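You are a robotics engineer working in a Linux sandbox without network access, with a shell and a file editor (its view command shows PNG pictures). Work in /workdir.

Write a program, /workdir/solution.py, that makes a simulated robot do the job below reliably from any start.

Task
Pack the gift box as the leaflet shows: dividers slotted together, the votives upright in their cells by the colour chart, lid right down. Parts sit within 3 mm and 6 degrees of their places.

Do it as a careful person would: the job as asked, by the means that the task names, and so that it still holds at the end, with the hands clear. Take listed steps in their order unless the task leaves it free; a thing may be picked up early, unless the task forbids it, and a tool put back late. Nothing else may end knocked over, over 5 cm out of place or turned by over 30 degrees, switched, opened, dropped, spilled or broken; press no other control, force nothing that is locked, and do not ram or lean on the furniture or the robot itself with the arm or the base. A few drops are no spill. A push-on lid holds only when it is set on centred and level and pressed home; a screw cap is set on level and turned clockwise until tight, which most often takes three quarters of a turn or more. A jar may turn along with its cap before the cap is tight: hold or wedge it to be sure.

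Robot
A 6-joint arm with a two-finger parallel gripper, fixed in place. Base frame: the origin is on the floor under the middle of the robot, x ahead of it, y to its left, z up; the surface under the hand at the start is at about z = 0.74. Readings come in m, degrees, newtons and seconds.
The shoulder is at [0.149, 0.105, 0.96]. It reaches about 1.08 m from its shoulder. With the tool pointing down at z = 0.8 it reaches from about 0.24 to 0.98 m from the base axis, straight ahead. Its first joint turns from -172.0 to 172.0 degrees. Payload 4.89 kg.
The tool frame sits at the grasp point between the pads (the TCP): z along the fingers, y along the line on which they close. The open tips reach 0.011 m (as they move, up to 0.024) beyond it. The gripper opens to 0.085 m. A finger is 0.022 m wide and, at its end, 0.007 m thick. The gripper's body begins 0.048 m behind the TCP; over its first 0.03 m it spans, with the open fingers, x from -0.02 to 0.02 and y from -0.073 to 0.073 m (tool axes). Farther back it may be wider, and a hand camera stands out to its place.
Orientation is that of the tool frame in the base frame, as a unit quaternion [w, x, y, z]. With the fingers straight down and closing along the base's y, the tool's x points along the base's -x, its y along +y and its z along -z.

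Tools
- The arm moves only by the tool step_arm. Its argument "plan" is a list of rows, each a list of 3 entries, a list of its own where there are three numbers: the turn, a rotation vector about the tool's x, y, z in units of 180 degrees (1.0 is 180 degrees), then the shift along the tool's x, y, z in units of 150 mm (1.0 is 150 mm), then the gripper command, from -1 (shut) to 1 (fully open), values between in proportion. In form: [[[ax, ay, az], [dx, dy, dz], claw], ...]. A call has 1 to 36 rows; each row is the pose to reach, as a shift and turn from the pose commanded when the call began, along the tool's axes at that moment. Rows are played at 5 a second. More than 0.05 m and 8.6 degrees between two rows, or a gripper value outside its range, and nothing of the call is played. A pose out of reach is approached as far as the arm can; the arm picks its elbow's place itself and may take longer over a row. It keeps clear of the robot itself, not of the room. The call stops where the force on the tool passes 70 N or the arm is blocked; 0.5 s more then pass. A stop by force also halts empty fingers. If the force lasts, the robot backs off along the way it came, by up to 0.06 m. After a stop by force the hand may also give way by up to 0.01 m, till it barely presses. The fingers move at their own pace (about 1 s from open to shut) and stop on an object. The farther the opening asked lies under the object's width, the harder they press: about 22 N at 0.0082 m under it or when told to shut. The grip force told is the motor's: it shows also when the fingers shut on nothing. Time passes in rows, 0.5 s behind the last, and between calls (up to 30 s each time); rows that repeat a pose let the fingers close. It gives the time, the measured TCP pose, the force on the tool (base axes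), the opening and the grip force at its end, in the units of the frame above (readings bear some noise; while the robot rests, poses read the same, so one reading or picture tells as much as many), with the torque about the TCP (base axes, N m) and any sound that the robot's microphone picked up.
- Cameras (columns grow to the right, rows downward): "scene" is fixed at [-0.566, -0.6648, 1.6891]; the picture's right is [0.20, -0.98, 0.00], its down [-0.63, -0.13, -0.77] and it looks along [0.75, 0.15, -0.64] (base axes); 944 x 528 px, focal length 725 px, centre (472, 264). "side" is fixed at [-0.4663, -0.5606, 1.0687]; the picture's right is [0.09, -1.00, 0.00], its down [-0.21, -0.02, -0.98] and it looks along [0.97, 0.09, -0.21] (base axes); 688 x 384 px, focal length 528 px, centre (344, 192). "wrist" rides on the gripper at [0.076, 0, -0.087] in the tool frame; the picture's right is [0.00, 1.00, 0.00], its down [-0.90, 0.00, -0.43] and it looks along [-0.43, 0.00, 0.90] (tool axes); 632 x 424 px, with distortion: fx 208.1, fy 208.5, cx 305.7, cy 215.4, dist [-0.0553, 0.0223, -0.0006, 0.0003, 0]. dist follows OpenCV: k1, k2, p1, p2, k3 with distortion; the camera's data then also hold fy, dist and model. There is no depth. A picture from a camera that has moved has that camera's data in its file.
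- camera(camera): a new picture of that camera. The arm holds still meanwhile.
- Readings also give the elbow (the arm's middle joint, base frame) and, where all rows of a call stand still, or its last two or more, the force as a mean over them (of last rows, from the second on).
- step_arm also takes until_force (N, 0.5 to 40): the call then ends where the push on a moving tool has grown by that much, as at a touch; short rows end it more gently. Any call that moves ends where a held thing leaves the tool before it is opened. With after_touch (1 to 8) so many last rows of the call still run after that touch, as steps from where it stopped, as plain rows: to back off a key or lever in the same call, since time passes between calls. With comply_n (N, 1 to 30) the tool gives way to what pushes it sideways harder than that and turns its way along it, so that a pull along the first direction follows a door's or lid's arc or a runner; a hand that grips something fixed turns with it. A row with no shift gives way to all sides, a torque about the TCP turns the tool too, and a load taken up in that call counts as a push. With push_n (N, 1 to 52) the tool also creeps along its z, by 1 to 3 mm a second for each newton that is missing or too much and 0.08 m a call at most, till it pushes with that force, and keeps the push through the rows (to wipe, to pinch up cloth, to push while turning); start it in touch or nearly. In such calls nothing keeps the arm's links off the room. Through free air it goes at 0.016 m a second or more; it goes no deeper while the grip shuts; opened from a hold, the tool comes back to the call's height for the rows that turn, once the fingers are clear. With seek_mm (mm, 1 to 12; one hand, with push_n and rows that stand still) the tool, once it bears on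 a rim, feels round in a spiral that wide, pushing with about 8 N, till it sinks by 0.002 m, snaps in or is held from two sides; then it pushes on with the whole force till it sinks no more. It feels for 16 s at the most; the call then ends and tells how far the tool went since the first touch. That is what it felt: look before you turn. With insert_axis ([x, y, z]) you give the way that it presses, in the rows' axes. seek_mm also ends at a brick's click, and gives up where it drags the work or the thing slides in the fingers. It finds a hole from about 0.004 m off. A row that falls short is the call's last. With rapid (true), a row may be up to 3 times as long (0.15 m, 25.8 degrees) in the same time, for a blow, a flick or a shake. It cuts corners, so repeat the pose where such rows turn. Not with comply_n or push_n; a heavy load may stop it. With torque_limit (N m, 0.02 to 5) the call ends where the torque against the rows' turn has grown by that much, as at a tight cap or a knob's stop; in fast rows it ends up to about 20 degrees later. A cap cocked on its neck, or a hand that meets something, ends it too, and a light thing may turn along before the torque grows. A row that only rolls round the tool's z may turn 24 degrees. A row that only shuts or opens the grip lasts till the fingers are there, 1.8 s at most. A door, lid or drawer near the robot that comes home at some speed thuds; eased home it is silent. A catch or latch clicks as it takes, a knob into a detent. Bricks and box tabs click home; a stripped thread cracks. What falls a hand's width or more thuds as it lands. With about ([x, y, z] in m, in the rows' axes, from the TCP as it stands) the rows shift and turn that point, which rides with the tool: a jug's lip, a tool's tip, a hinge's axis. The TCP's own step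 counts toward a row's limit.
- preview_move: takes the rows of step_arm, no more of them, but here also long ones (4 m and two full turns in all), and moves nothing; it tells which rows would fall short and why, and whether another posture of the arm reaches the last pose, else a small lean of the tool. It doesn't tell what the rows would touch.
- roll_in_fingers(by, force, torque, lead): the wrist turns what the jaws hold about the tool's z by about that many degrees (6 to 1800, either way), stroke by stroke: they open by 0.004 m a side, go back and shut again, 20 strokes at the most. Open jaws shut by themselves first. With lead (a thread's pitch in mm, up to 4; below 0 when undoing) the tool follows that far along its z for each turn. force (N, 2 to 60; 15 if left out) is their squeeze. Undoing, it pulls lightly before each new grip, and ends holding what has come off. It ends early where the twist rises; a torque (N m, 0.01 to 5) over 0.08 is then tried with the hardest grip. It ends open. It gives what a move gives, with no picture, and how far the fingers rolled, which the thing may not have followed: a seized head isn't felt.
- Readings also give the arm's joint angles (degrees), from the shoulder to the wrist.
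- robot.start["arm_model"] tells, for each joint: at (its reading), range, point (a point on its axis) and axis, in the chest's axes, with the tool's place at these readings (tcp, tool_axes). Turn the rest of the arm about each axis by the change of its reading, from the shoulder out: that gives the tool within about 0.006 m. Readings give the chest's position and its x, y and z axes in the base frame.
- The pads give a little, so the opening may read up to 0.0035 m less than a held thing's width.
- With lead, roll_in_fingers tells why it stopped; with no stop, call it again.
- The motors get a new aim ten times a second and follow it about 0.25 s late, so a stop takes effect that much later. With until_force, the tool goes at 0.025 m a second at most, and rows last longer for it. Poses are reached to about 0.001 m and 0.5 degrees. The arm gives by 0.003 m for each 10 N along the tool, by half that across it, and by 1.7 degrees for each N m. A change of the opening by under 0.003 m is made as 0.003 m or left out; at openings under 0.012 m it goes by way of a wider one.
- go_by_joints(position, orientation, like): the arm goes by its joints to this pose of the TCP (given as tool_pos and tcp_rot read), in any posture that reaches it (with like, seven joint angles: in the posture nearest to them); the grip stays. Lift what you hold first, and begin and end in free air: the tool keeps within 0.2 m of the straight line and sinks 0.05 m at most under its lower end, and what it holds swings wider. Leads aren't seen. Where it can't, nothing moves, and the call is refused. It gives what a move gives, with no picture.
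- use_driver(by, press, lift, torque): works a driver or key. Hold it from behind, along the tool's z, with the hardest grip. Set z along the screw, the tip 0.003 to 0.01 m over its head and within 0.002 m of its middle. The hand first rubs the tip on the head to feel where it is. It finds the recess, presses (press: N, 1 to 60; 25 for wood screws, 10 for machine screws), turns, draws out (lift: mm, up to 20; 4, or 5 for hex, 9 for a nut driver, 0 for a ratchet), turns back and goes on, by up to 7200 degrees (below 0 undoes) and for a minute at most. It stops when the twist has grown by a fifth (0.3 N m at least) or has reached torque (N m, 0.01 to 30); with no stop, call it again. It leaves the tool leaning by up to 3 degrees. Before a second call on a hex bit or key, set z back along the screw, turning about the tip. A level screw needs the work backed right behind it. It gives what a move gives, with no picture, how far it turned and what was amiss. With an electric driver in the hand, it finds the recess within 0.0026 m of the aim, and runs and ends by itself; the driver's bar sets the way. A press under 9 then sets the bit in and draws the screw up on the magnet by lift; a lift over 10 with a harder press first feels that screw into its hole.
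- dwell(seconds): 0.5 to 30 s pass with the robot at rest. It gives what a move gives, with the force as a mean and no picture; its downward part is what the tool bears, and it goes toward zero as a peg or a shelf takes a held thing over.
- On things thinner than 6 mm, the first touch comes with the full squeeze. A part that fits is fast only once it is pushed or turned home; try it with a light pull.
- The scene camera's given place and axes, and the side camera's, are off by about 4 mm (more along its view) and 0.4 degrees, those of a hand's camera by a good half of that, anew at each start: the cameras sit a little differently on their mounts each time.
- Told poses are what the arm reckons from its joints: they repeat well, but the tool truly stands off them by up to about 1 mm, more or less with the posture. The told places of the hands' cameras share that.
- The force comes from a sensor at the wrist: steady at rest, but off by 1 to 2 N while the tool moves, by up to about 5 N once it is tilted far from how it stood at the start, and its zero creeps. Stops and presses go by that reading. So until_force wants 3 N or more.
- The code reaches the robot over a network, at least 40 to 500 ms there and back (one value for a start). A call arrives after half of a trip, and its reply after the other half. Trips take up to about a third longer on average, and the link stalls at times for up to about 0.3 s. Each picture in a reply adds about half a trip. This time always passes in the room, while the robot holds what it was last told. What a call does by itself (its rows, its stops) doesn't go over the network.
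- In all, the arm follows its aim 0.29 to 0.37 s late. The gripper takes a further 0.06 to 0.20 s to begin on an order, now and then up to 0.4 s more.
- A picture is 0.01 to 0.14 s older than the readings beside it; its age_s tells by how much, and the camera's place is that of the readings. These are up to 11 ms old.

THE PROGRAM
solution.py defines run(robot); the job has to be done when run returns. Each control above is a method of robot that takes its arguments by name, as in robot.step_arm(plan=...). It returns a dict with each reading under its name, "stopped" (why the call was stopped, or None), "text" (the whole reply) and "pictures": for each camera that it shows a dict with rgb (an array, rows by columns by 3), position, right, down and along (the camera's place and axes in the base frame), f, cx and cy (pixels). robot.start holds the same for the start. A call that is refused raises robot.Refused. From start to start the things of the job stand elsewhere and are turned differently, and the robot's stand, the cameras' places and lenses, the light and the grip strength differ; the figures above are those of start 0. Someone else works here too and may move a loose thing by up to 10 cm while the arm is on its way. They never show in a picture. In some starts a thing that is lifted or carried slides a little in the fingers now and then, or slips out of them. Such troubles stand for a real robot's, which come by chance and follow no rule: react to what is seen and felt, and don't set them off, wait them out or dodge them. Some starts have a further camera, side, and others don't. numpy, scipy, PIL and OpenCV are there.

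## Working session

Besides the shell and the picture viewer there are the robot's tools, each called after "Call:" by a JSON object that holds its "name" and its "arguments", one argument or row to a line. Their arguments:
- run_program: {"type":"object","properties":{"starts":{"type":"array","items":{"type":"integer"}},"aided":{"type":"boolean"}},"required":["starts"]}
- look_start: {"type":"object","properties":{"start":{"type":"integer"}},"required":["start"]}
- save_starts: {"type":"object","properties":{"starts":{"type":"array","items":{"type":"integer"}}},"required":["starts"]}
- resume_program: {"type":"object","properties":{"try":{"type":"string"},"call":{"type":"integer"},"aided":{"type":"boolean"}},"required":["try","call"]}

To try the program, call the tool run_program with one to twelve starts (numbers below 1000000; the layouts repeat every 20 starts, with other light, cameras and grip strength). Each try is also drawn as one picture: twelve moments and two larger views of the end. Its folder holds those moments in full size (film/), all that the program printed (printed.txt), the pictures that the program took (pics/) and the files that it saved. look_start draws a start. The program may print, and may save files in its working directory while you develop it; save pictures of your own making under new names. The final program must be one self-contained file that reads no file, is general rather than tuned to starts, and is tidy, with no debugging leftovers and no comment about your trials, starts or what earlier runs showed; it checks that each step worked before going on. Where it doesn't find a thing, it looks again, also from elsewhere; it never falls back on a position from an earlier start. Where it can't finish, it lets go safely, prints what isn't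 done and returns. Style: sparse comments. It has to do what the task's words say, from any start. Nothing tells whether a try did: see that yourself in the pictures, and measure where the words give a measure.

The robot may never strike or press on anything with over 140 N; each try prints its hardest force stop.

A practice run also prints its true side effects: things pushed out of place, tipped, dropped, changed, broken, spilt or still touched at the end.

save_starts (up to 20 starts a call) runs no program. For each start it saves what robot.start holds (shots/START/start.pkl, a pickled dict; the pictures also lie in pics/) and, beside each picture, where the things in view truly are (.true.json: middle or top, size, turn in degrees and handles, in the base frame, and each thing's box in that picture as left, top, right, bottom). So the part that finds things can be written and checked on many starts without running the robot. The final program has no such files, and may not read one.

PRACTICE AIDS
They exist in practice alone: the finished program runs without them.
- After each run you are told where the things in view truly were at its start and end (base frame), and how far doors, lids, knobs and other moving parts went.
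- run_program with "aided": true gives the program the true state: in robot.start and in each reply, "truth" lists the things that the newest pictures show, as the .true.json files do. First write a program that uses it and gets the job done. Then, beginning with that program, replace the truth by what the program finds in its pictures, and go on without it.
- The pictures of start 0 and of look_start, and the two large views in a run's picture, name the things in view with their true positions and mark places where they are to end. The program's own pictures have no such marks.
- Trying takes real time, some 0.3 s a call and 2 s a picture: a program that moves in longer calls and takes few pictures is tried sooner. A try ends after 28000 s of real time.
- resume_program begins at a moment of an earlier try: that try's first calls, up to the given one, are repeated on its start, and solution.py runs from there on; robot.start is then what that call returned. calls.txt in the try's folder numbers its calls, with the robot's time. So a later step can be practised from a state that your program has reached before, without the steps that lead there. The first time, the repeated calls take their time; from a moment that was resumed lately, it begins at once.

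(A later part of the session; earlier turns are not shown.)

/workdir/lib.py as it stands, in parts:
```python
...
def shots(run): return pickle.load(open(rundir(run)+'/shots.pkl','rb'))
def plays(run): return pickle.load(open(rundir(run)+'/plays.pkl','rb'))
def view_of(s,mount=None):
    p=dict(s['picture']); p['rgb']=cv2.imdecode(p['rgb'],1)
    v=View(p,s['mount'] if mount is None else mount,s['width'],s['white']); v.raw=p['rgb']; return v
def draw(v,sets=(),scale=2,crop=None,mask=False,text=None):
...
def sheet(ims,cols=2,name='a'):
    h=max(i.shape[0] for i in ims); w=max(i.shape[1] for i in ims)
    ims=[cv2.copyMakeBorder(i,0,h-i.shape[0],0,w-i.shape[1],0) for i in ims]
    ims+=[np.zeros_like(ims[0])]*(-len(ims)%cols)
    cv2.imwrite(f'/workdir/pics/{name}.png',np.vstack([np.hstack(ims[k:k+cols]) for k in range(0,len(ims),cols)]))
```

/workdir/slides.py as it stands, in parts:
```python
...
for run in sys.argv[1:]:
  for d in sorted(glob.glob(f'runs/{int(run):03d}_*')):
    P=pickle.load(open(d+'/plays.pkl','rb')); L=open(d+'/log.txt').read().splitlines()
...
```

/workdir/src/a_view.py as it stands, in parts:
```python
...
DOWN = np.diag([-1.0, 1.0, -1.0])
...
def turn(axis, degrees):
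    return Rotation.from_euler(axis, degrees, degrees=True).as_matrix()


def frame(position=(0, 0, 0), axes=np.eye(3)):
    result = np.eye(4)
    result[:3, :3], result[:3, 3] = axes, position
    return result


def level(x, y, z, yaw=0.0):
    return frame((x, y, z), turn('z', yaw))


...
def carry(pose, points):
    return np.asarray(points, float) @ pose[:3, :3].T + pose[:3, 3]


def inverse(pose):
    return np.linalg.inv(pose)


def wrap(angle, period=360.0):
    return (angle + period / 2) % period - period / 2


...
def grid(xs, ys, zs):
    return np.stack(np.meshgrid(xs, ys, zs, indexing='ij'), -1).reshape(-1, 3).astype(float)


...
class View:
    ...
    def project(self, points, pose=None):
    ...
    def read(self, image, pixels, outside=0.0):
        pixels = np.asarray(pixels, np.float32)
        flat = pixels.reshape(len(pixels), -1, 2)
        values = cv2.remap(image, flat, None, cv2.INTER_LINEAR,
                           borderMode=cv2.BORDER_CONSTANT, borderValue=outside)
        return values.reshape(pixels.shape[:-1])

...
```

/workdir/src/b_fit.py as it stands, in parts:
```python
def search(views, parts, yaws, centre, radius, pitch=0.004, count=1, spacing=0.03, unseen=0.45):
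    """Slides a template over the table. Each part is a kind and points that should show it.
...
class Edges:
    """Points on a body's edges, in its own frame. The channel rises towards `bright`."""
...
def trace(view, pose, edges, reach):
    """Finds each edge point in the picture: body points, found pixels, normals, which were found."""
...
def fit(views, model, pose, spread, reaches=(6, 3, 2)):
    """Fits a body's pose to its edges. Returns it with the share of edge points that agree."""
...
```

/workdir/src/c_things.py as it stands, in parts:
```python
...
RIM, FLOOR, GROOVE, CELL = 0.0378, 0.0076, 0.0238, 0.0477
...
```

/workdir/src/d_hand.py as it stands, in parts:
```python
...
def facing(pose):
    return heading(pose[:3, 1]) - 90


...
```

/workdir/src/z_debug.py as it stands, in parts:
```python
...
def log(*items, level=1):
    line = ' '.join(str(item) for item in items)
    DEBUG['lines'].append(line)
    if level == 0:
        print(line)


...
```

View /workdir/pics/a.png

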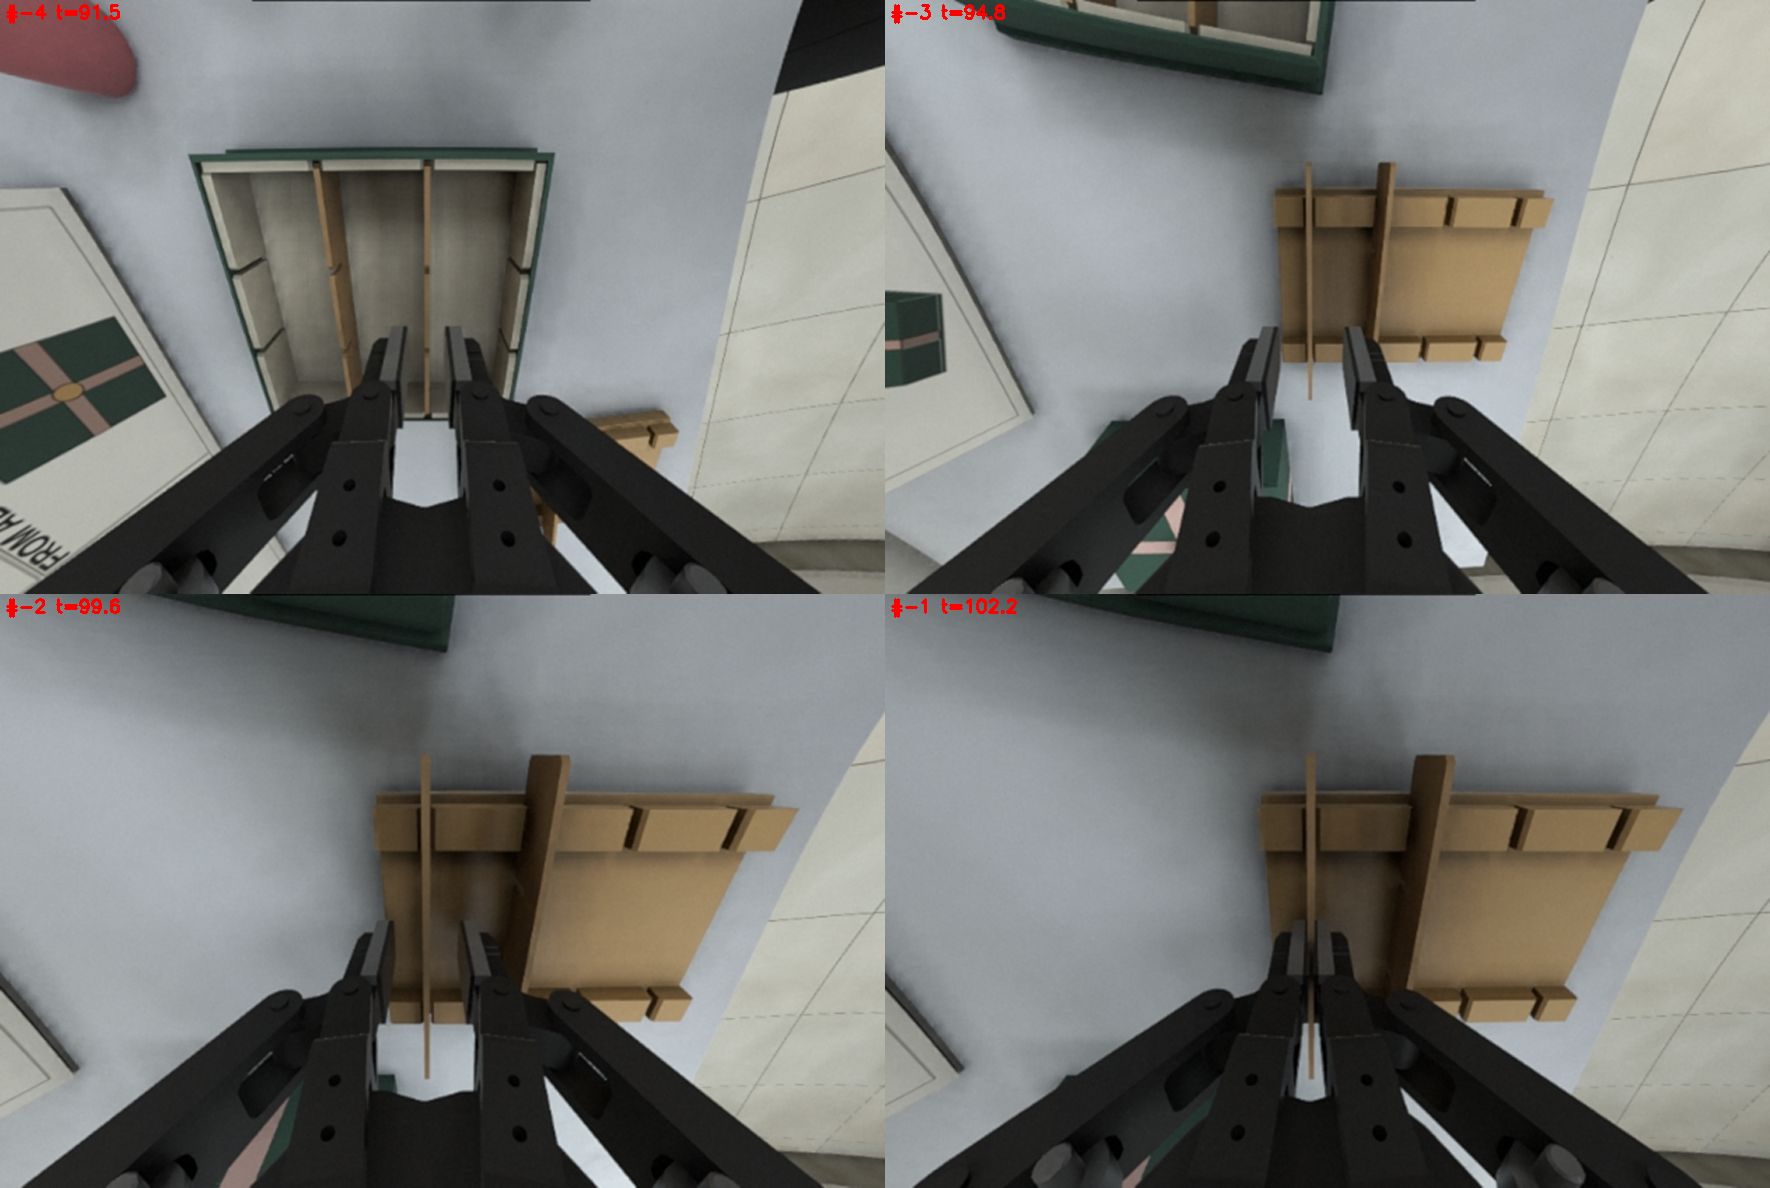

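```bash
cd /workdir && awk '/grip 0.002/{n++} n==1||n==2' runs/009_start8/log.txt | cut -c1-190 | head -48; awk '/grip 0.002/{n++} n==4' runs/009_start10/log.txt | cut -c1-190 | head -18; grep -A26 '^lid . ' runs/009_start7/log.txt | cut -c1-190
```

```text
  grip 0.0024 18.7
   shot 11
   play 5 {} 45.3 (0.4646,-0.1155,0.8108) yaw -127.13 tilt 179.7 miss [ 0.1 -0.4 -0.3] 0.16 [-0.6, -0.1, -0.6] 0.0024 
   route 0.03 [0]
   play 12 {} 48.6 (0.4161,-0.2230,0.8460) yaw 153.76 tilt 179.8 miss [-0.3  0.1  0.1] 0.19 [-0.1, 0.4, -1.0] 0.0024 
   play 11 {} 51.6 (0.3761,-0.3135,0.8232) yaw 87.25 tilt 179.8 miss [-0.  -0.1 -0.3] 0.16 [-0.3, -0.6, 0.4] 0.0024 
   shot 12
  box 1.0 shift [ 0.1 -0.1 -0.1] -0.04 #12 [truth-est [ 1.3 -0.6  0.1] yaw 0.5 tilt 0]
  held 0.64 [0.6 0.  0. ] #12 [truth-est [ 0.1 -0.8 -0.1] yaw -0.5 tilt 0]
   play 8 {'until_force': 6} 53.8 (0.3764,-0.3136,0.8109) yaw 87.41 tilt 179.8 miss [ 0.2 -0.2 33.5] 0.09 [0.1, 0.1, -0.2] 0.0024 stopped in row 4: the force on the tool changed by as much a
  touched [ 0.2 -0.2 29.5] [0.1, 0.1, -0.2]
   play 5 {'push_n': 6, 'insert_axis': [-0.0028274005910746912, 6.398643487580647e-05, 0.9999960008478201]} 55.6 (0.3765,-0.3135,0.8046) yaw 87.41 tilt 179.8 miss [ 0.1  0.1 -6.3] 0.0 [0.1, 
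   pressed -6.3 [0.1, 0.3, 0.5]
   play 5 {'push_n': 6, 'insert_axis': [-0.0028274005910746925, 6.39864348758064e-05, 0.9999960008478204]} 57.5 (0.3765,-0.3137,0.7980) yaw 87.41 tilt 179.8 miss [ 0.  -0.2 -6.6] 0.0 [0.2, 0
   pressed -6.6 [0.2, 0.0, 0.6]
   play 5 {'push_n': 6, 'insert_axis': [-0.0028274005910746925, 6.39864348758064e-05, 0.9999960008478204]} 59.3 (0.3766,-0.3137,0.7897) yaw 87.41 tilt 179.8 miss [ 0.1  0.  -8.3] 0.0 [-0.2, 
   pressed -8.3 [-0.2, -0.1, 0.3]
   play 5 {'push_n': 6, 'insert_axis': [-0.0028274005910746925, 6.39864348758064e-05, 0.9999960008478204]} 61.2 (0.3767,-0.3140,0.7858) yaw 87.25 tilt 179.5 miss [ 0.1 -0.3 -3.9] 0.36 [-0.2,
   pressed -3.9 [-0.2, -1.2, 2.5]
  seated [ 0.5 -0.6  4.4] [-0.2, -1.2, 2.5]
   play 2 {} 62.9 (0.3767,-0.3138,0.7847) yaw 87.25 tilt 179.5 miss [ 0.   0.2 -1.1] 0.0 [-0.2, -0.5, 0.3] 0.016 
   play 4 {} 64.5 (0.3758,-0.3128,0.8314) yaw 87.41 tilt 180.0 miss [-0.4  0.6  0. ] 0.21 [-0.1, -0.2, -0.5] 0.016 
   shot 13
  box 1.0 shift [-0.1 -1.3  0.1] -0.07 #13 [truth-est [ 0.5 -0.3 -0. ] yaw -0.5 tilt 0]
  placed #13 [truth-est [ 0.7 -1.3  0.4] yaw -0.5 tilt 0]
   route 0.035 [0]
   play 21 {} 70.0 (0.4954,-0.1378,0.8458) yaw -126.51 tilt 179.9 miss [-1.   1.1 -0.3] 0.26 [-0.3, -0.1, -0.3] 0.0281 
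   shot 14
card 0.99 (0.4963,-0.1387,0.7522) yaw 53.18 tilt 0.0 #14 [truth-est [ 0.7 -0.3 -0.2] yaw -0.2 tilt 0]
   play 4 {} 72.2 (0.4971,-0.1391,0.8162) yaw -126.92 tilt 179.9 miss [ 0.8 -0.4  0. ] 0.15 [-0.4, 0.0, 0.3] 0.0281 
   play 6 {'until_force': 4.0} 74.6 (0.4966,-0.1391,0.7861) yaw -127.02 tilt 179.9 miss [ 0.3 -0.4 -0.1] 0.23 [-0.2, -0.1, 0.3] 0.0281 
   shot 15
   play 2 {} 76.8 (0.4966,-0.1391,0.7861) yaw -127.02 tilt 179.9 miss [ 0.2 -0.2 -0. ] 0.13 [-0.4, 0.2, 0.7] 0.0024 
  grip 0.0024 18.8
   shot 16
   play 5 {} 79.1 (0.4962,-0.1387,0.8105) yaw -127.02 tilt 179.9 miss [-0.3  0.3 -0.6] 0.08 [0.0, 0.1, -0.3] 0.0024 
   route 0.03 [0]
   play 12 {} 82.4 (0.4049,-0.2341,0.8458) yaw 153.87 tilt 179.8 miss [-0.1 -0.7 -0.2] 0.15 [0.3, 0.2, 0.1] 0.0024 
   play 11 {} 85.4 (0.3284,-0.3120,0.8233) yaw 87.41 tilt 179.7 miss [-0.1  0.6 -0.3] 0.38 [0.1, -0.2, 0.3] 0.0024 
   shot 17
  box 1.0 shift [ 0.1  0.  -0. ] -0.02 #17 [truth-est [ 0.4 -0.3  0. ] yaw -0.5 tilt 0]
  held 0.55 [0.4 0.  0. ] #17 [truth-est [ 0.4 -1.  -0.5] yaw -0.5 tilt 0]
   play 8 {'until_force': 6} 88.2 (0.3287,-0.3124,0.7966) yaw 87.41 tilt 179.9 miss [ 0.2  0.1 19. ] 0.17 [-0.5, 0.2, -1.5] 0.0024 stopped in row 5: the force on the tool changed by as much 
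  touched [ 0.2  0.1 15. ] [-0.5, 0.2, -1.5]
   play 5 {'push_n': 6, 'insert_axis': [0.0013817084595150412, -0.0014456949583637846, 0.9999980004219103]} 90.0 (0.3291,-0.3125,0.7938) yaw 87.41 tilt 179.7 miss [ 0.4 -0.1 -2.8] 0.23 [-0.9
   pressed -2.8 [-0.9, 1.5, 4.7]
   play 5 {'push_n': 6, 'insert_axis': [0.004145092224802769, -0.004337050186009265, 0.9999820039411371]} 91.8 (0.3292,-0.3127,0.7929) yaw 87.41 tilt 179.8 miss [ 0.1 -0.2 -0.9] 0.11 [-1.0, 
   pressed -0.9 [-1.0, 1.5, 4.5]
  grip 0.0026 14.7
   shot 26
   play 5 {} 134.2 (0.7227,-0.1778,0.8115) yaw -143.53 tilt 179.5 miss [ 0.2 -0.1  0.1] 0.35 [-0.4, -1.2, -0.3] 0.0026 
   route 0.034 [0]
   play 17 {} 138.5 (0.4706,-0.2158,0.8232) yaw 113.26 tilt 179.6 miss [-0.3  0.2 -0.7] 0.22 [-0.2, -0.8, 0.7] 0.0026 
   shot 27
  box 0.98 shift [ 0.1 -0.4 -0.3] 0.03 #27 [truth-est [-1.1 -0.5  0. ] yaw -0.3 tilt 0]
  held 0.99 [-1.6 -0.  -0. ] #27 [truth-est [-1.  -1.1 -0.2] yaw -0.5 tilt 180]
   play 8 {'until_force': 6} 140.9 (0.4707,-0.2159,0.8114) yaw 113.26 tilt 179.7 miss [-0.2  0.4 33.7] 0.11 [-1.0, -1.1, -0.3] 0.0026 stopped in row 4: the force on the tool changed by as mu
  touched [-0.2  0.4 29.7] [-1.0, -1.1, -0.3]
   play 5 {'push_n': 6, 'insert_axis': [0.004441199123763416, -0.0005301431386474349, 0.999989997299271]} 142.8 (0.4710,-0.2165,0.8054) yaw 113.26 tilt 179.9 miss [ 0.3 -0.6 -6. ] 0.16 [0.4,
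   pressed -6.0 [0.4, -2.0, 1.3]
   play 5 {'push_n': 6, 'insert_axis': [0.0016704577054112827, -0.0011003014826062344, 0.9999979994518498]} 144.8 (0.4709,-0.2162,0.7999) yaw 113.26 tilt 179.6 miss [-0.1  0.3 -5.5] 0.26 [-0
   pressed -5.5 [-0.1, -1.0, 1.2]
   play 5 {'push_n': 6, 'insert_axis': [0.006111619579188485, -0.0016304320644970917, 0.9999799946985951]} 146.8 (0.4716,-0.2161,0.7971) yaw 113.26 tilt 179.4 miss [ 0.7  0.1 -2.8] 0.26 [-1.
   pressed -2.8 [-1.0, -2.0, 4.5]
   play 5 {'push_n': 6, 'insert_axis': [0.009982495623905976, 0.0006101525381345336, 0.9999499874968741]} 148.7 (0.4707,-0.2158,0.7956) yaw 113.41 tilt 179.4 miss [-0.9  0.3 -1.5] 0.23 [0.9,
   pressed -1.5 [0.9, -1.4, 2.8]
lid 8 0.89 0.95 (0.9610,-0.1889,0.7413) yaw 47.54 tilt 0.0 #74 [truth-est [-1.  -0.1 -1.3] yaw 0.5 tilt 0]
   play 4 {} 311.3 (0.9616,-0.1893,0.8593) yaw 169.07 tilt 171.8 miss [ 0.6 -0.4 -0.6] 0.2 [-0.3, -0.6, 0.5] 0.0483 
   play 6 {'until_force': 4.0} 313.5 (0.9612,-0.1892,0.8298) yaw 168.72 tilt 172.4 miss [ 0.2 -0.3 -0.1] 0.52 [-0.2, -1.1, 0.3] 0.0483 
   shot 75
   play 2 {} 315.3 (0.9612,-0.1893,0.8300) yaw 168.72 tilt 172.4 miss [ 0.1 -0.3  0.1] 0.29 [0.0, -0.8, 0.2] 0.0255 
  grip 0.0255 42.8
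   shot 76
   route 0.016 [0]
   play 16 {} 319.4 (0.5876,-0.4079,0.9028) yaw 168.38 tilt 172.4 miss [-0.4  0.   0.3] 0.27 [-0.3, -0.4, -0.5] 0.0255 
   shot 77
  held 0.66 [-4.7 -1.4  0.4] 3.6 0.0255 #77 [truth-est [-1.2 -0.2 -1.3] yaw -0.3 tilt 4]
   play 4 {} 321.0 (0.5891,-0.4089,0.8894) yaw 166.25 tilt 171.1 miss [0.2 0.2 0.1] 0.38 [0.1, -0.9, -0.6] 0.0255 
   play 10 {'until_force': 5} 324.1 (0.5894,-0.4089,0.8379) yaw 166.25 tilt 171.1 miss [ 0.5  0.2 15.6] 0.38 [-0.5, -0.5, 1.2] 0.0255 stopped in row 8: the force on the tool changed by as mu
  touched [0.5 0.2 3.6] [-0.5, -0.5, 1.2]
   play 5 {'push_n': 6, 'insert_axis': [0.14092640729876046, -0.06484631056337957, 0.9878940751579502]} 325.8 (0.5894,-0.4089,0.8379) yaw 166.25 tilt 171.1 miss [0. 0. 0.] 0.0 [-1.1, 0.4, 5.
   pressed 0.0 [-1.1, 0.4, 5.2]
   play 5 {'push_n': 18, 'insert_axis': [0.14092640729876052, -0.06484631056337958, 0.9878940751579501]} 327.5 (0.5895,-0.4091,0.8379) yaw 166.25 tilt 171.0 miss [ 0.1 -0.2  0. ] 0.11 [-2.5,
   pressed 0.0 [-2.5, 2.4, 15.8]
  seated [0.6 0.  3.6] [-2.5, 2.4, 15.8]
   play 2 {} 329.8 (0.5895,-0.4091,0.8379) yaw 166.25 tilt 171.0 miss [0. 0. 0.] 0.0 [-0.4, -0.5, 0.4] 0.05 
   play 5 {} 331.5 (0.5888,-0.4090,0.8968) yaw 166.15 tilt 171.6 miss [-0.1  0.1 -7.5] 0.44 [-1.0, -0.9, -0.3] 0.05 
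   shot 78
  placed 0.92 [-0.9 -0.   9.5] 0.3 #78 [truth-est [-0.7  0.2 -1.4] yaw 0.2 tilt 0]
```

```bash
cd /workdir && grep -h -E '^(calibrated|box|leaflet|chart|rack|lid)' runs/009_*/log.txt | sort -s -k1,1 | cut -c1-170 | awk '{k=$1; n[k]++; if (k=="calibrated"|| n[k]<=0) print}'; grep -h slot runs/009_*/log.txt | awk '{print $3,$4,$5,$NF}' | tr '\n' ';'; echo; grep -h '  box' runs/009_*/log.txt | awk '{print $2}' | sort | head -12 | tr '\n' ' '; echo; grep -h '^votive' runs/009_*/log.txt | awk '{print $3,$4,$NF}' | sort -k2,2 | head -8 | tr '\n' ';'; grep -h '^votive' runs/009_*/log.txt | awk '{print $NF}' | sort | head -8 | tr '\n' ' '; grep -h route runs/009_*/log.txt | sort -k2,2 | head -8
```

```text
calibrated [ 2.04 -0.4  -5.89] [-0.13  0.02  0.06] (0.3729,-0.3670,0.7400) yaw 71.99 tilt 0.0 [1. 1. 1. 1.] #7 [truth-est [-0.9 -0.  -0. ] yaw 0.0 tilt 0]
calibrated [-0.19 -3.37 -3.05] [ 0.06 -0.13 -0.17] (0.4485,-0.2258,0.7402) yaw 22.77 tilt 0.0 [1.   0.98 1.   1.  ] #7 [truth-est [-0.5 -0.2 -0.2] yaw 0.2 tilt 0]
calibrated [ 3.84 -1.5   2.99] [ 0.11 -0.05  0.08] (0.6070,-0.3635,0.7402) yaw 35.77 tilt 0.0 [1.   1.   1.   0.97] #7 [truth-est [-1.  -0.5 -0.2] yaw 0.2 tilt 0]
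calibrated [0.8  1.36 3.18] [-0.15 -0.02  0.05] (0.4603,-0.3168,0.7402) yaw 29.66 tilt 0.0 [1. 1. 1. 1.] #7 [truth-est [ 0.7 -0.2 -0.2] yaw 0.3 tilt 0]
calibrated [ 0.71 -0.48  2.15] [-0.    0.07 -0.16] (0.5047,-0.4233,0.7400) yaw 64.22 tilt 0.0 [1. 1. 1. 1.] #7 [truth-est [-0.7 -0.7  0. ] yaw -0.2 tilt 0]
calibrated [ 0.21 -1.31 -1.18] [ 0.05 -0.11 -0.02] (0.5881,-0.4080,0.7403) yaw 46.92 tilt 0.0 [1.   1.   0.99 0.96] #7 [truth-est [-1.1  0.  -0.3] yaw 0.1 tilt 0]
calibrated [ 1.7  -0.05  1.42] [-0.05  0.15 -0.  ] (0.3526,-0.3123,0.7400) yaw 87.58 tilt 0.0 [1. 1. 1. 1.] #7 [truth-est [ 1.4 -0.7  0. ] yaw 0.4 tilt 0]
calibrated [-0.74 -1.24  0.68] [-0.1   0.2   0.02] (0.4443,-0.3295,0.7403) yaw 63.18 tilt 0.0 [1. 1. 1. 1.] #7 [truth-est [ 0.7  0.5 -0.3] yaw -0.2 tilt 0]
1.0 [0.02 0.07] 180];1.0 [0.03 0.08] 180];1.0 [0.39 0.47] 0];1.0 [0.41 0.38] 0];1.0 [0.01 0.02] 180];1.0 [0.01 0.02] 180];1.0 [0.4 0.41] 0];1.0 [0.28 0.34] 0];0.93 [0.01 0.04] 180];0.96 [0.01 0.01] 180];0.93 [0.32 0.35] 0];0.97 [0.29 0.31] 0];1.0 [0. 0.05] 180];1.0 [0.01 0.02] 180];0.97 [0.34 0.41] 0];1.0 [0.36 0.34] 0];1.0 [0.06 0.01] 180];1.0 [0.01 0.01] 180];1.0 [0.37 0.45] 0];1.0 [0.41 0.42] 0];1.0 [0.02 0.05] 180];1.0 [0.02 0.04] 180];1.0 [0.41 0.45] 0];1.0 [0.38 0.43] 0];0.99 [0.01 0.01] 180];0.96 [0.03 0.02] 180];0.99 [0.31 0.28] 0];1.0 [0.38 0.3 0];1.0 [0.02 0.02] 180];1.0 [0.03 0.02] 180];1.0 [0.36 0.39] 0];1.0 [0.31 0.39] 0];
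0.91 0.91 0.93 0.96 0.98 0.98 0.98 0.99 0.99 0.99 0.99 1.0 
1.0 0.97 0.019;1.0 0.98 0.039;1.0 0.99 0.029;1.0 0.99 0.05;1.0 0.99 0.058;1.0 0.99 0.063;0.99 1.0 0.031;0.99 1.0 0.035;0.012 0.012 0.013 0.017 0.018 0.018 0.019 0.019    route 0.014 [0]
   route 0.014 [0]
   route 0.014 [0]
   route 0.014 [0]
   route 0.014 [0]
   route 0.014 [0]
   route 0.014 [0]
   route 0.014 [0]
```

```bash
cd /workdir && cat > t11.py <<'EOF'
from lib import *
import re
rows=[];ims=[]
for d in sorted(glob.glob('runs/00[89]_*')):
    S=pickle.load(open(d+'/shots.pkl','rb')); P=pickle.load(open(d+'/plays.pkl','rb')); L=open(d+'/log.txt').read().splitlines()
    n=0
    for i,l in enumerate(L):
        if l.startswith('  held') and L[i+2].startswith('  touched') and 'play 8' in L[i+1]:
            k=int(re.search(r'#(\d+)',l).group(1)); n+=1
            v=view_of(S[k]); t=[t for t in S[k]['truth'] if t['name']=='gift box'][0]
            box,q=fit([v],box_edges,level(*t['centre'][:2],.74,t['yaw']),(.004,.004,.0005,0,0,.03),(4,2))
            p=[p for p in P if p['line']>i][0]
            # box as seen from the tool at the touch / at hover
            def rel(tool):
                b=inverse(box)@tool; yaw=wrap(facing(b),90); k90=round((facing(b)-yaw)/90); b=level(0,0,0,-90*k90)@b
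                c=carry(b,[0,0,.03]); return np.round([c[0]*1e3,(abs(c[1])-GROOVE)*np.sign(c[1])*1e3,yaw,*(np.degrees(b[:2,2]))],2)
            touch=float(re.findall(r'[-\d.]+',L[i+2].split(']')[0])[2])
            print(d[5:],n,k,'hover',rel(v.tool),'touch',rel(p['pose']),'held',l.split('[')[1].split()[0],'z',touch,'<<<<' if touch>2 else '')
            if touch>2 and len(ims)<6: ims.append(draw(v,scale=8,crop=(266,90,346,150),text=d[5:]+f' {n}'))
sheet(ims,3)
EOF
python3 t11.py
```

```text
Traceback (most recent call last):
  File "/workdir/t11.py", line 10, in <module>
    v=view_of(S[k]); t=[t for t in S[k]['truth'] if t['name']=='gift box'][0]
                       ~~~~~~~~~~~~~~~~~~~~~~~~~~~~~~~~~~~~~~~~~~~~~~~~~~~^^^
IndexError: list index out of range
```

View /workdir/pics/a.png

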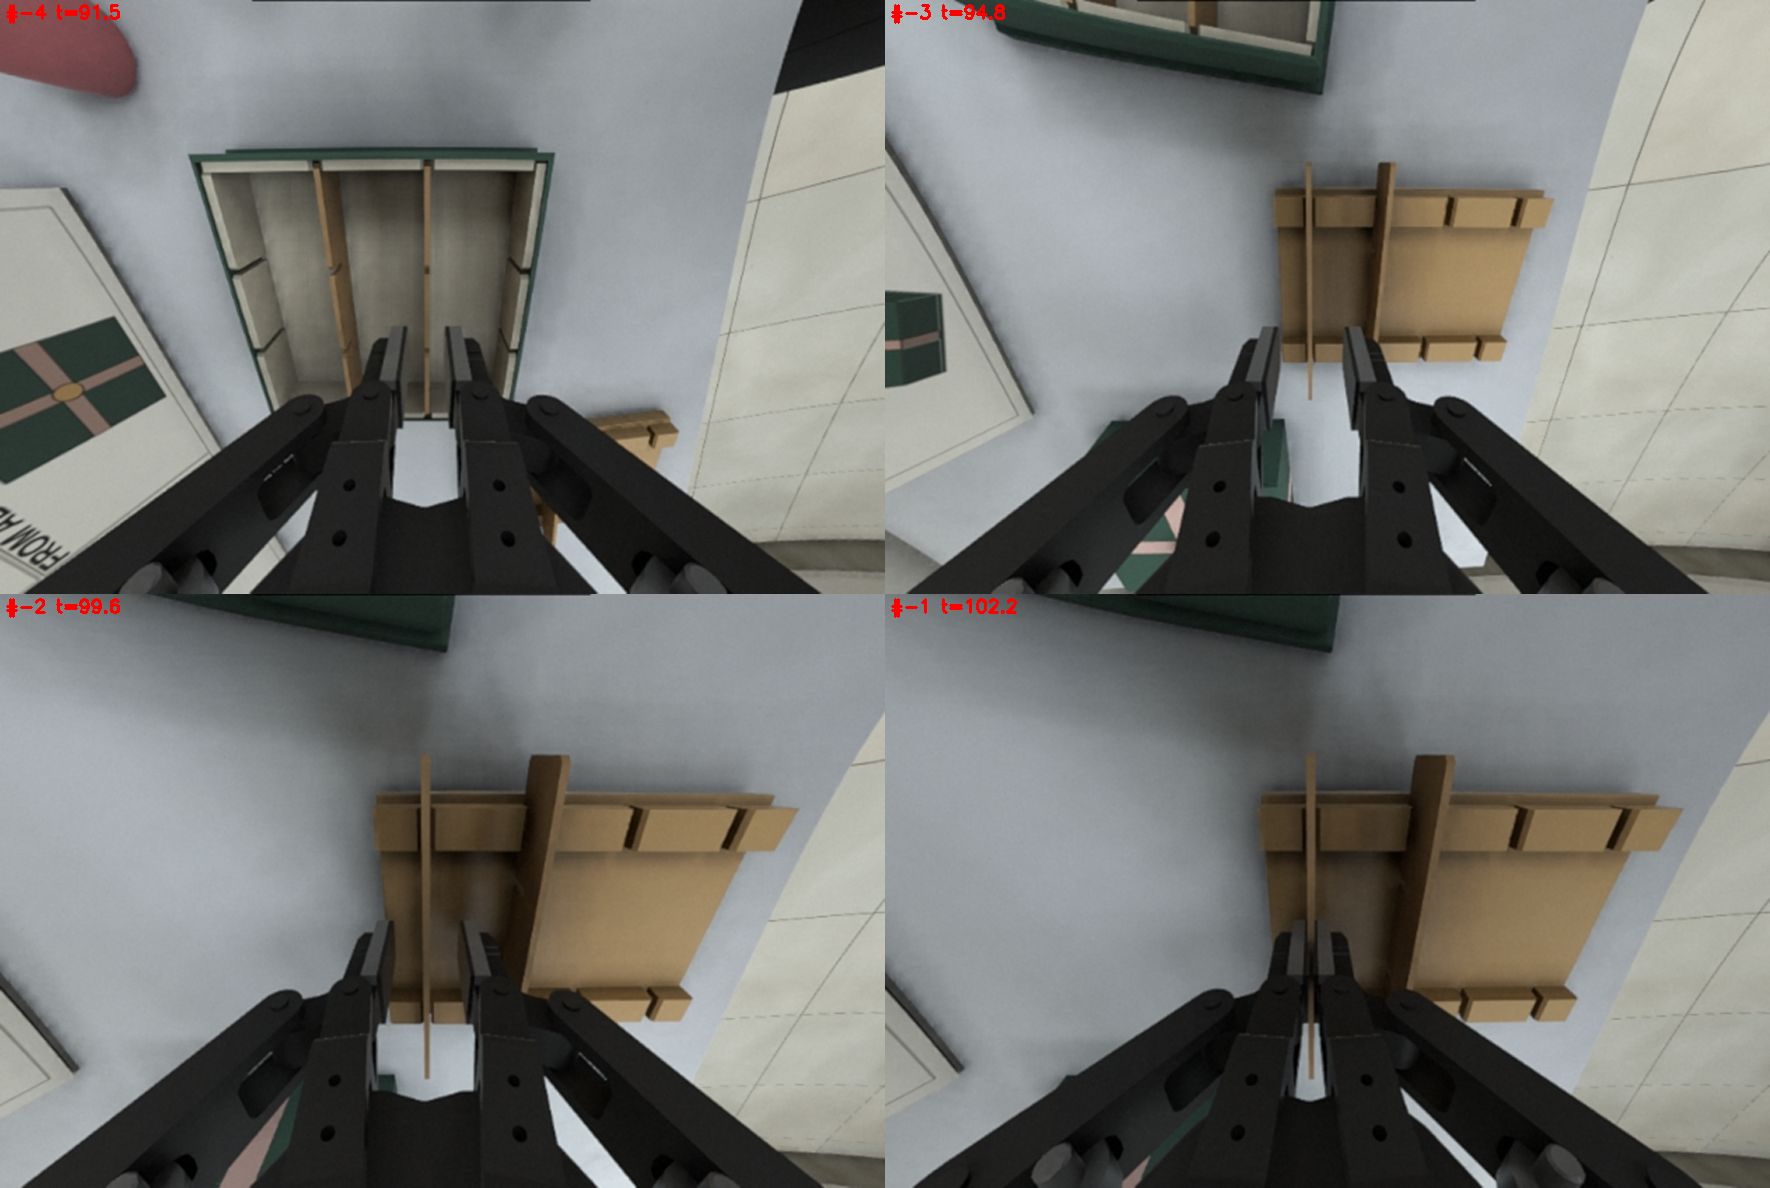

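```bash
cd /workdir && sed -i "s/t=\[t for t in S\[k\]\['truth'\] if t\['name'\]=='gift box'\]\[0\]/t=[t for s in S[:k+1] for t in s['truth'] if t['name']=='gift box'][-1]/" t11.py && python3 t11.py
```

```text
009_start1 1 12 hover [ 0.02 -0.7  -0.14 -0.32  0.1 ] touch [ 0.47 -0.04 -0.13 -0.19  0.14] held -0.4 z -0.1 
009_start1 2 17 hover [-0.04 -0.75  0.31  0.3  -0.01] touch [-0.3  -0.12  0.29 -0.13 -0.19] held -0.3 z 0.2 
009_start1 3 22 hover [-0.26 -0.67  0.03  0.07  0.13] touch [ 0.25 -0.41  0.1   0.11  0.02] held -0.4 z 2.5 <<<<
009_start1 4 27 hover [-0.4  -0.57  0.03 -0.23  0.17] touch [ 0.35 -0.92  0.07 -0.36  0.06] held -0.5 z 2.5 <<<<
009_start10 1 12 hover [0.89 1.15 0.1  0.09 0.25] touch [ 0.22  0.19  0.03 -0.09 -0.45] held -1.6 z 0.4 
009_start10 2 17 hover [ 0.85  0.51  0.35 -0.04  0.02] touch [ 0.21 -0.35  0.25  0.16 -0.38] held -1.4 z 0.3 
009_start10 3 22 hover [-1.63  0.56  0.4  -0.41  0.14] touch [-0.59  0.4   0.39 -0.38  0.16] held -1. z 30.0 <<<<
009_start10 4 27 hover [-0.21  0.8   0.09  0.24  0.14] touch [-0.18 -0.15 -0.05  0.25  0.03] held -1.6 z 29.7 <<<<
009_start11 1 12 hover [ 0.75  0.16  0.27  0.04 -0.14] touch [-0.14 -1.09 -0.03  0.15 -0.29] held -0.4 z 0.9 
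009_start11 2 17 hover [-0.02  0.92 -0.01  0.06 -0.1 ] touch [ 0.33 -0.31 -0.03 -0.04 -0.11] held -0.7 z 0.3 
009_start11 3 22 hover [ 0.59 -1.    0.12  0.03 -0.37] touch [ 0.65  0.05  0.03 -0.05 -0.41] held -1.2 z 0.3 
009_start11 4 27 hover [-1.06 -0.18  0.05 -0.46  0.26] touch [-0.23 -0.38  0.07 -0.25 -0.26] held -0.4 z -0.0 
009_start5 1 12 hover [-0.39 -0.23  0.19  0.31 -0.14] touch [ 0.25  0.36 -0.17  0.11 -0.03] held 0. z 0.5 
009_start5 2 17 hover [-0.69  0.39  0.05  0.01  0.13] touch [0.1  0.09 0.15 0.14 0.08] held 0. z 1.0 
009_start6 1 12 hover [ 0.31  0.29 -0.03  0.21 -0.04] touch [ 0.09  0.15  0.   -0.22 -0.13] held -0.1 z 0.5 
009_start6 2 17 hover [-0.    0.7   0.09 -0.06  0.13] touch [ 0.22  0.35 -0.31 -0.1   0.06] held -0.5 z 0.2 
009_start6 3 22 hover [ 0.13  0.76 -0.03  0.13  0.11] touch [ 0.16 -0.3   0.08  0.3  -0.28] held -0.7 z 0.2 
009_start6 4 27 hover [ 0.91  0.44  0.02  0.14 -0.31] touch [ 0.06 -0.38  0.09  0.19 -0.31] held -0.6 z 0.6 
009_start7 1 12 hover [-0.47 -0.81 -0.09 -0.12 -0.29] touch [ 0.34 -0.63 -0.15 -0.14 -0.32] held -0.5 z 0.9 
009_start7 2 17 hover [-1.07 -1.15  0.12  0.12 -0.03] touch [-0.39 -0.49 -0.37  0.21 -0.09] held -0.3 z 0.3 
009_start7 3 22 hover [-0.3   0.41  0.2  -0.15 -0.01] touch [-0.12 -0.08 -0.09  0.04 -0.11] held -1.1 z 0.7 
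009_start7 4 27 hover [-0.77  0.16  0.04 -0.34 -0.11] touch [-0.19 -0.2   0.03 -0.32 -0.13] held -0.3 z 0.5 
009_start8 1 12 hover [ 0.07 -0.79 -0.24 -0.11  0.  ] touch [ 0.07 -0.04 -0.14 -0.16 -0.  ] held 0.6 z 29.5 <<<<
009_start8 2 17 hover [-0.07 -0.45 -0.08  0.25  0.18] touch [-0.19 -0.09 -0.05  0.08  0.08] held 0.4 z 15.0 <<<<
009_start8 3 22 hover [-0.89  1.39 -0.04  0.18  0.28] touch [-0.44 -0.01 -0.04 -0.34 -0.01] held 0.4 z 0.7 
009_start8 4 27 hover [-0.76 -0.18 -0.06 -0.02 -0.17] touch [ 0.55  0.22  0.    0.   -0.11] held 0. z 0.6 
009_start9 1 12 hover [-0.28 -0.36  0.01  0.12  0.26] touch [ 0.1  -0.28  0.01 -0.12 -0.2 ] held -0.2 z 0.7 
009_start9 2 17 hover [ 0.14 -0.49  0.1   0.06  0.24] touch [0.26 0.04 0.21 0.02 0.26] held -0. z 0.4 
009_start9 3 22 hover [-0.31 -0.62  0.08 -0.12  0.06] touch [ 0.14  0.79  0.15 -0.14  0.08] held 0. z 0.5 
009_start9 4 27 hover [-0.55 -0.2   0.19 -0.02  0.14] touch [ 1.13 -0.19 -0.25  0.36 -0.03] held -0.3 z 0.7 
```

```bash
cd /workdir && cat > moves.py <<'EOF'
from lib import *
import os
for run in sys.argv[1:]:
  for d in sorted(glob.glob(f'runs/{int(run):03d}_*')):
    P=pickle.load(open(d+'/plays.pkl','rb')); n=int(d.split('start')[1])
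    known=json.load(open(f'shots/{n%20}/pics/000_scene.true.json'))['things']
    for p in P:
        for t in p['truth'] or []:
            same=[k for k in known if k['name']==t['name']]
            if not same: known.append(t); continue
            k=min(same,key=lambda k:np.linalg.norm(np.subtract(k['centre'],t['centre'])))
            dist=np.linalg.norm(np.subtract(k['centre'],t['centre']))
            if dist>.004:
                if np.linalg.norm(p['pose'][:3,3]-t['centre'])>.085 and t['centre'][2]<.783 and abs(t['centre'][2]-.776)>.002 and abs(t['centre'][2]-.763)>.002: print(d,p['t'],t['name'],k['centre'],'->',t['centre'],k['yaw'],t['yaw'],t['tilt'],'hand',p['pose'][:3,3])
                known.append(t)
EOF
python3 moves.py 8 9; ls runs/009_start7/film | head -30
```

```text
00_0s.png
01_21s.png
02_47s.png
03_64s.png
04_86s.png
05_104s.png
06_133s.png
07_158s.png
08_196s.png
09_233s.png
10_293s.png
11_332s.png
```

```bash
cd /workdir && cat > t12.py <<'EOF'
from lib import *
import re
ims=[]
def end_shift(v,card,sgn,reach=8):
    ys=np.linspace(-.0003,.0003,3)
    e=Edges(grid([sgn*.0738],ys,[.028]),(0,1,0),(-sgn,0,0),'brown')
    hid=v.hidden; v.hidden=np.zeros_like(hid)
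    pts,px,n,ok=trace(v,card,e,reach); v.hidden=hid
    p0=v.project(carry(card,pts))
    return np.median(((px-p0)*n).sum(1)), px.mean(0)
for d in sorted(glob.glob('runs/00[89]_*')):
    S=pickle.load(open(d+'/shots.pkl','rb')); P=pickle.load(open(d+'/plays.pkl','rb')); L=open(d+'/log.txt').read().splitlines()
    n=0
    for i,l in enumerate(L):
        if l.startswith('  held') and L[i+2].startswith('  touched') and 'until' in L[i+1] and '0.025' not in l:
            k=int(re.search(r'#(\d+)',l).group(1)); n+=1
            v=view_of(S[k]); t=[t for s in S[:k+1] for t in s['truth'] if t['name']=='gift box'][-1]
            box,q=fit([v],box_edges,level(*t['centre'][:2],.74,t['yaw']),(.004,.004,.0005,0,0,.03),(4,2))
            p=[p for p in P if p['line']>i][0]
            held=frame((0,0,.034),DOWN@turn('z',180))   # card x = tool x
            b=inverse(p['pose'])@box; off=-b[0,3]*1e3+ (b[2,3]-.03)*1e3*(b[0,2]/b[2,2])
            out=[]
            for kk in (k-2,k-1,k):
                w=view_of(S[kk]); c=w.tool@held
                a,pa=end_shift(w,c,1); f,pf=end_shift(w,c,-1)
                sa=np.linalg.norm(w.project(carry(c,[.0748,0,.028]))-w.project(carry(c,[.0738,0,.028])))
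                out.append((-a/sa,f))
            touch=float(re.findall(r'[-\d.]+',L[i+2].split(']')[0])[2])
            print(d[5:],n,'near mm',np.round([o[0] for o in out],2),'far px',np.round([o[1] for o in out],1),'tool',round(off,2),'net',round(off+out[2][0],2),'z',touch,'<<<<' if touch>2 else '')
            if n==1 and len(ims)<12:
                x,y=pa.astype(int); ims.append(draw(v,[(pa[None],(0,0,255))],scale=8,crop=(x-18,y-18,x+18,y+18),text=d[5:]))
                x,y=pf.astype(int); ims.append(draw(v,[(pf[None],(0,0,255))],scale=4,crop=(x-36,y-50,x+36,y+22)))
sheet(ims,6)
EOF
python3 t12.py
```

```text
008_start2 1 near mm [0.76 0.62 1.3 ] far px [-1.7 -1.8 -0.9] tool -0.09 net 1.21 z 0.8 
008_start2 2 near mm [0.91 0.93 1.26] far px [-0.6 -0.7 -3.9] tool -0.19 net 1.07 z -0.2 
008_start2 3 near mm [-0.    0.    0.58] far px [-2.  -2.  -2.1] tool 0.5 net 1.08 z 0.1 
008_start2 4 near mm [0.36 0.23 0.61] far px [-1.5 -1.5 -1.5] tool -0.4 net 0.21 z 0.3 
008_start3 1 near mm [0.7  0.67 0.9 ] far px [-0.5 -0.8 -0.9] tool -0.1 net 0.79 z 0.6 
008_start3 2 near mm [0.9  0.9  1.08] far px [0.3 0.  0.2] tool -0.12 net 0.96 z 1.0 
008_start3 3 near mm [0.59 0.61 0.92] far px [-0.3 -0.3 -0.3] tool -0.12 net 0.8 z 0.5 
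008_start3 4 near mm [1.18 1.25 1.42] far px [-0.  -0.  -0.2] tool -0.81 net 0.61 z 0.3 
008_start4 1 near mm [0.8  0.91 1.31] far px [-0.3 -0.8 -0.3] tool -0.19 net 1.12 z 28.7 <<<<
008_start4 2 near mm [1.08 1.1  1.53] far px [-0.7 -0.9 -4.6] tool 0.36 net 1.9 z 29.0 <<<<
008_start4 3 near mm [0.66 0.66 1.24] far px [-1.1 -1.2 -0.9] tool -0.34 net 0.9 z 13.3 <<<<
008_start4 4 near mm [1.   0.96 1.41] far px [-0.2 -0.1  0.1] tool -0.32 net 1.09 z 0.2 
009_start1 1 near mm [1.22 1.25 1.5 ] far px [ 0.1 -1.1 -1. ] tool -0.42 net 1.08 z -0.1 
009_start1 2 near mm [0.5  0.43 1.25] far px [-1.  -1.  -0.9] tool 0.42 net 1.67 z 0.2 
009_start1 3 near mm [0.49 0.65 1.21] far px [-1.8 -0.6  1.5] tool -0.2 net 1.01 z 2.5 <<<<
009_start1 4 near mm [1.11 1.2  1.6 ] far px [-1.4 -1.6  1.9] tool -0.38 net 1.23 z 2.5 <<<<
009_start10 1 near mm [2.64 2.67 3.05] far px [0.5 0.4 1.1] tool -0.2 net 2.85 z 0.4 
009_start10 2 near mm [1.93 1.86 2.27] far px [-0.3 -0.1  0.4] tool -0.31 net 1.96 z 0.3 
009_start10 3 near mm [1.73 1.76 2.02] far px [-0.2 -0.2 -0.2] tool 0.75 net 2.77 z 30.0 <<<<
009_start10 4 near mm [2.73 2.66 2.85] far px [0.6 1.3 1.2] tool 0.2 net 3.05 z 29.7 <<<<
009_start11 1 near mm [0.51 0.66 0.75] far px [-0.2  0.1 -0.9] tool 0.13 net 0.88 z 0.9 
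009_start11 2 near mm [0.78 0.67 1.06] far px [-0.2 -0.2 -0.6] tool -0.32 net 0.74 z 0.3 
009_start11 3 near mm [1.15 1.18 1.57] far px [ 0.2 -0.3 -0.5] tool -0.64 net 0.94 z 0.3 
009_start11 4 near mm [0.37 0.41 0.65] far px [-0.6 -0.8 -0.5] tool 0.2 net 0.86 z -0.0 
009_start5 1 near mm [-0.17 -0.21 -0.08] far px [-1.2 -1.5 -1.7] tool -0.32 net -0.4 z 0.5 
009_start5 2 near mm [-0.27 -0.24 -0.12] far px [-0.5 -0.6 -0.7] tool -0.17 net -0.28 z 1.0 
009_start6 1 near mm [0.37 0.32 0.37] far px [-1.  -2.  -1.8] tool -0.1 net 0.28 z 0.5 
009_start6 2 near mm [0.45 0.4  0.65] far px [-2.4 -2.2 -2.1] tool -0.35 net 0.3 z 0.2 
009_start6 3 near mm [0.61 0.76 0.91] far px [-1.5 -0.5 -0.6] tool -0.12 net 0.78 z 0.2 
009_start6 4 near mm [0.75 0.79 0.91] far px [-0.9 -0.7 -0.6] tool -0.09 net 0.82 z 0.6 
009_start7 1 near mm [1.11 1.01 1.21] far px [-0.1 -0.3 -0.1] tool -0.28 net 0.93 z 0.9 
009_start7 2 near mm [-0.02  0.05  0.78] far px [-1.1 -1.3 -1.3] tool 0.24 net 1.01 z 0.3 
009_start7 3 near mm [1.25 1.06 1.51] far px [ 0.  -0.3  0.1] tool 0.08 net 1.59 z 0.7 
009_start7 4 near mm [0.37 0.36 0.74] far px [-1.4 -1.1 -0.9] tool 0.17 net 0.91 z 0.5 
009_start8 1 near mm [-0.57 -0.51 -0.09] far px [-1.8 -2.  -1.7] tool -0.01 net -0.1 z 29.5 <<<<
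009_start8 2 near mm [-0.47 -0.44 -0.08] far px [-1.3 -1.8 -2.9] tool 0.17 net 0.09 z 15.0 <<<<
009_start8 3 near mm [-0.28 -0.46 -0.05] far px [-1.1 -1.2 -1.4] tool 0.42 net 0.37 z 0.7 
009_start8 4 near mm [0.1  0.19 0.42] far px [-1.2 -0.9 -0.3] tool -0.55 net -0.13 z 0.6 
009_start9 1 near mm [0.6  0.4  0.93] far px [-0.3 -0.4 -0.7] tool -0.1 net 0.83 z 0.7 
009_start9 2 near mm [0.16 0.43 0.74] far px [-1.1 -1.2 -0.9] tool -0.18 net 0.56 z 0.4 
009_start9 3 near mm [0.04 0.13 0.68] far px [-1.5 -1.3 -1.5] tool -0.08 net 0.59 z 0.5 
009_start9 4 near mm [0.94 1.06 1.24] far px [0.5 0.6 0.5] tool -1.02 net 0.22 z 0.7 
```

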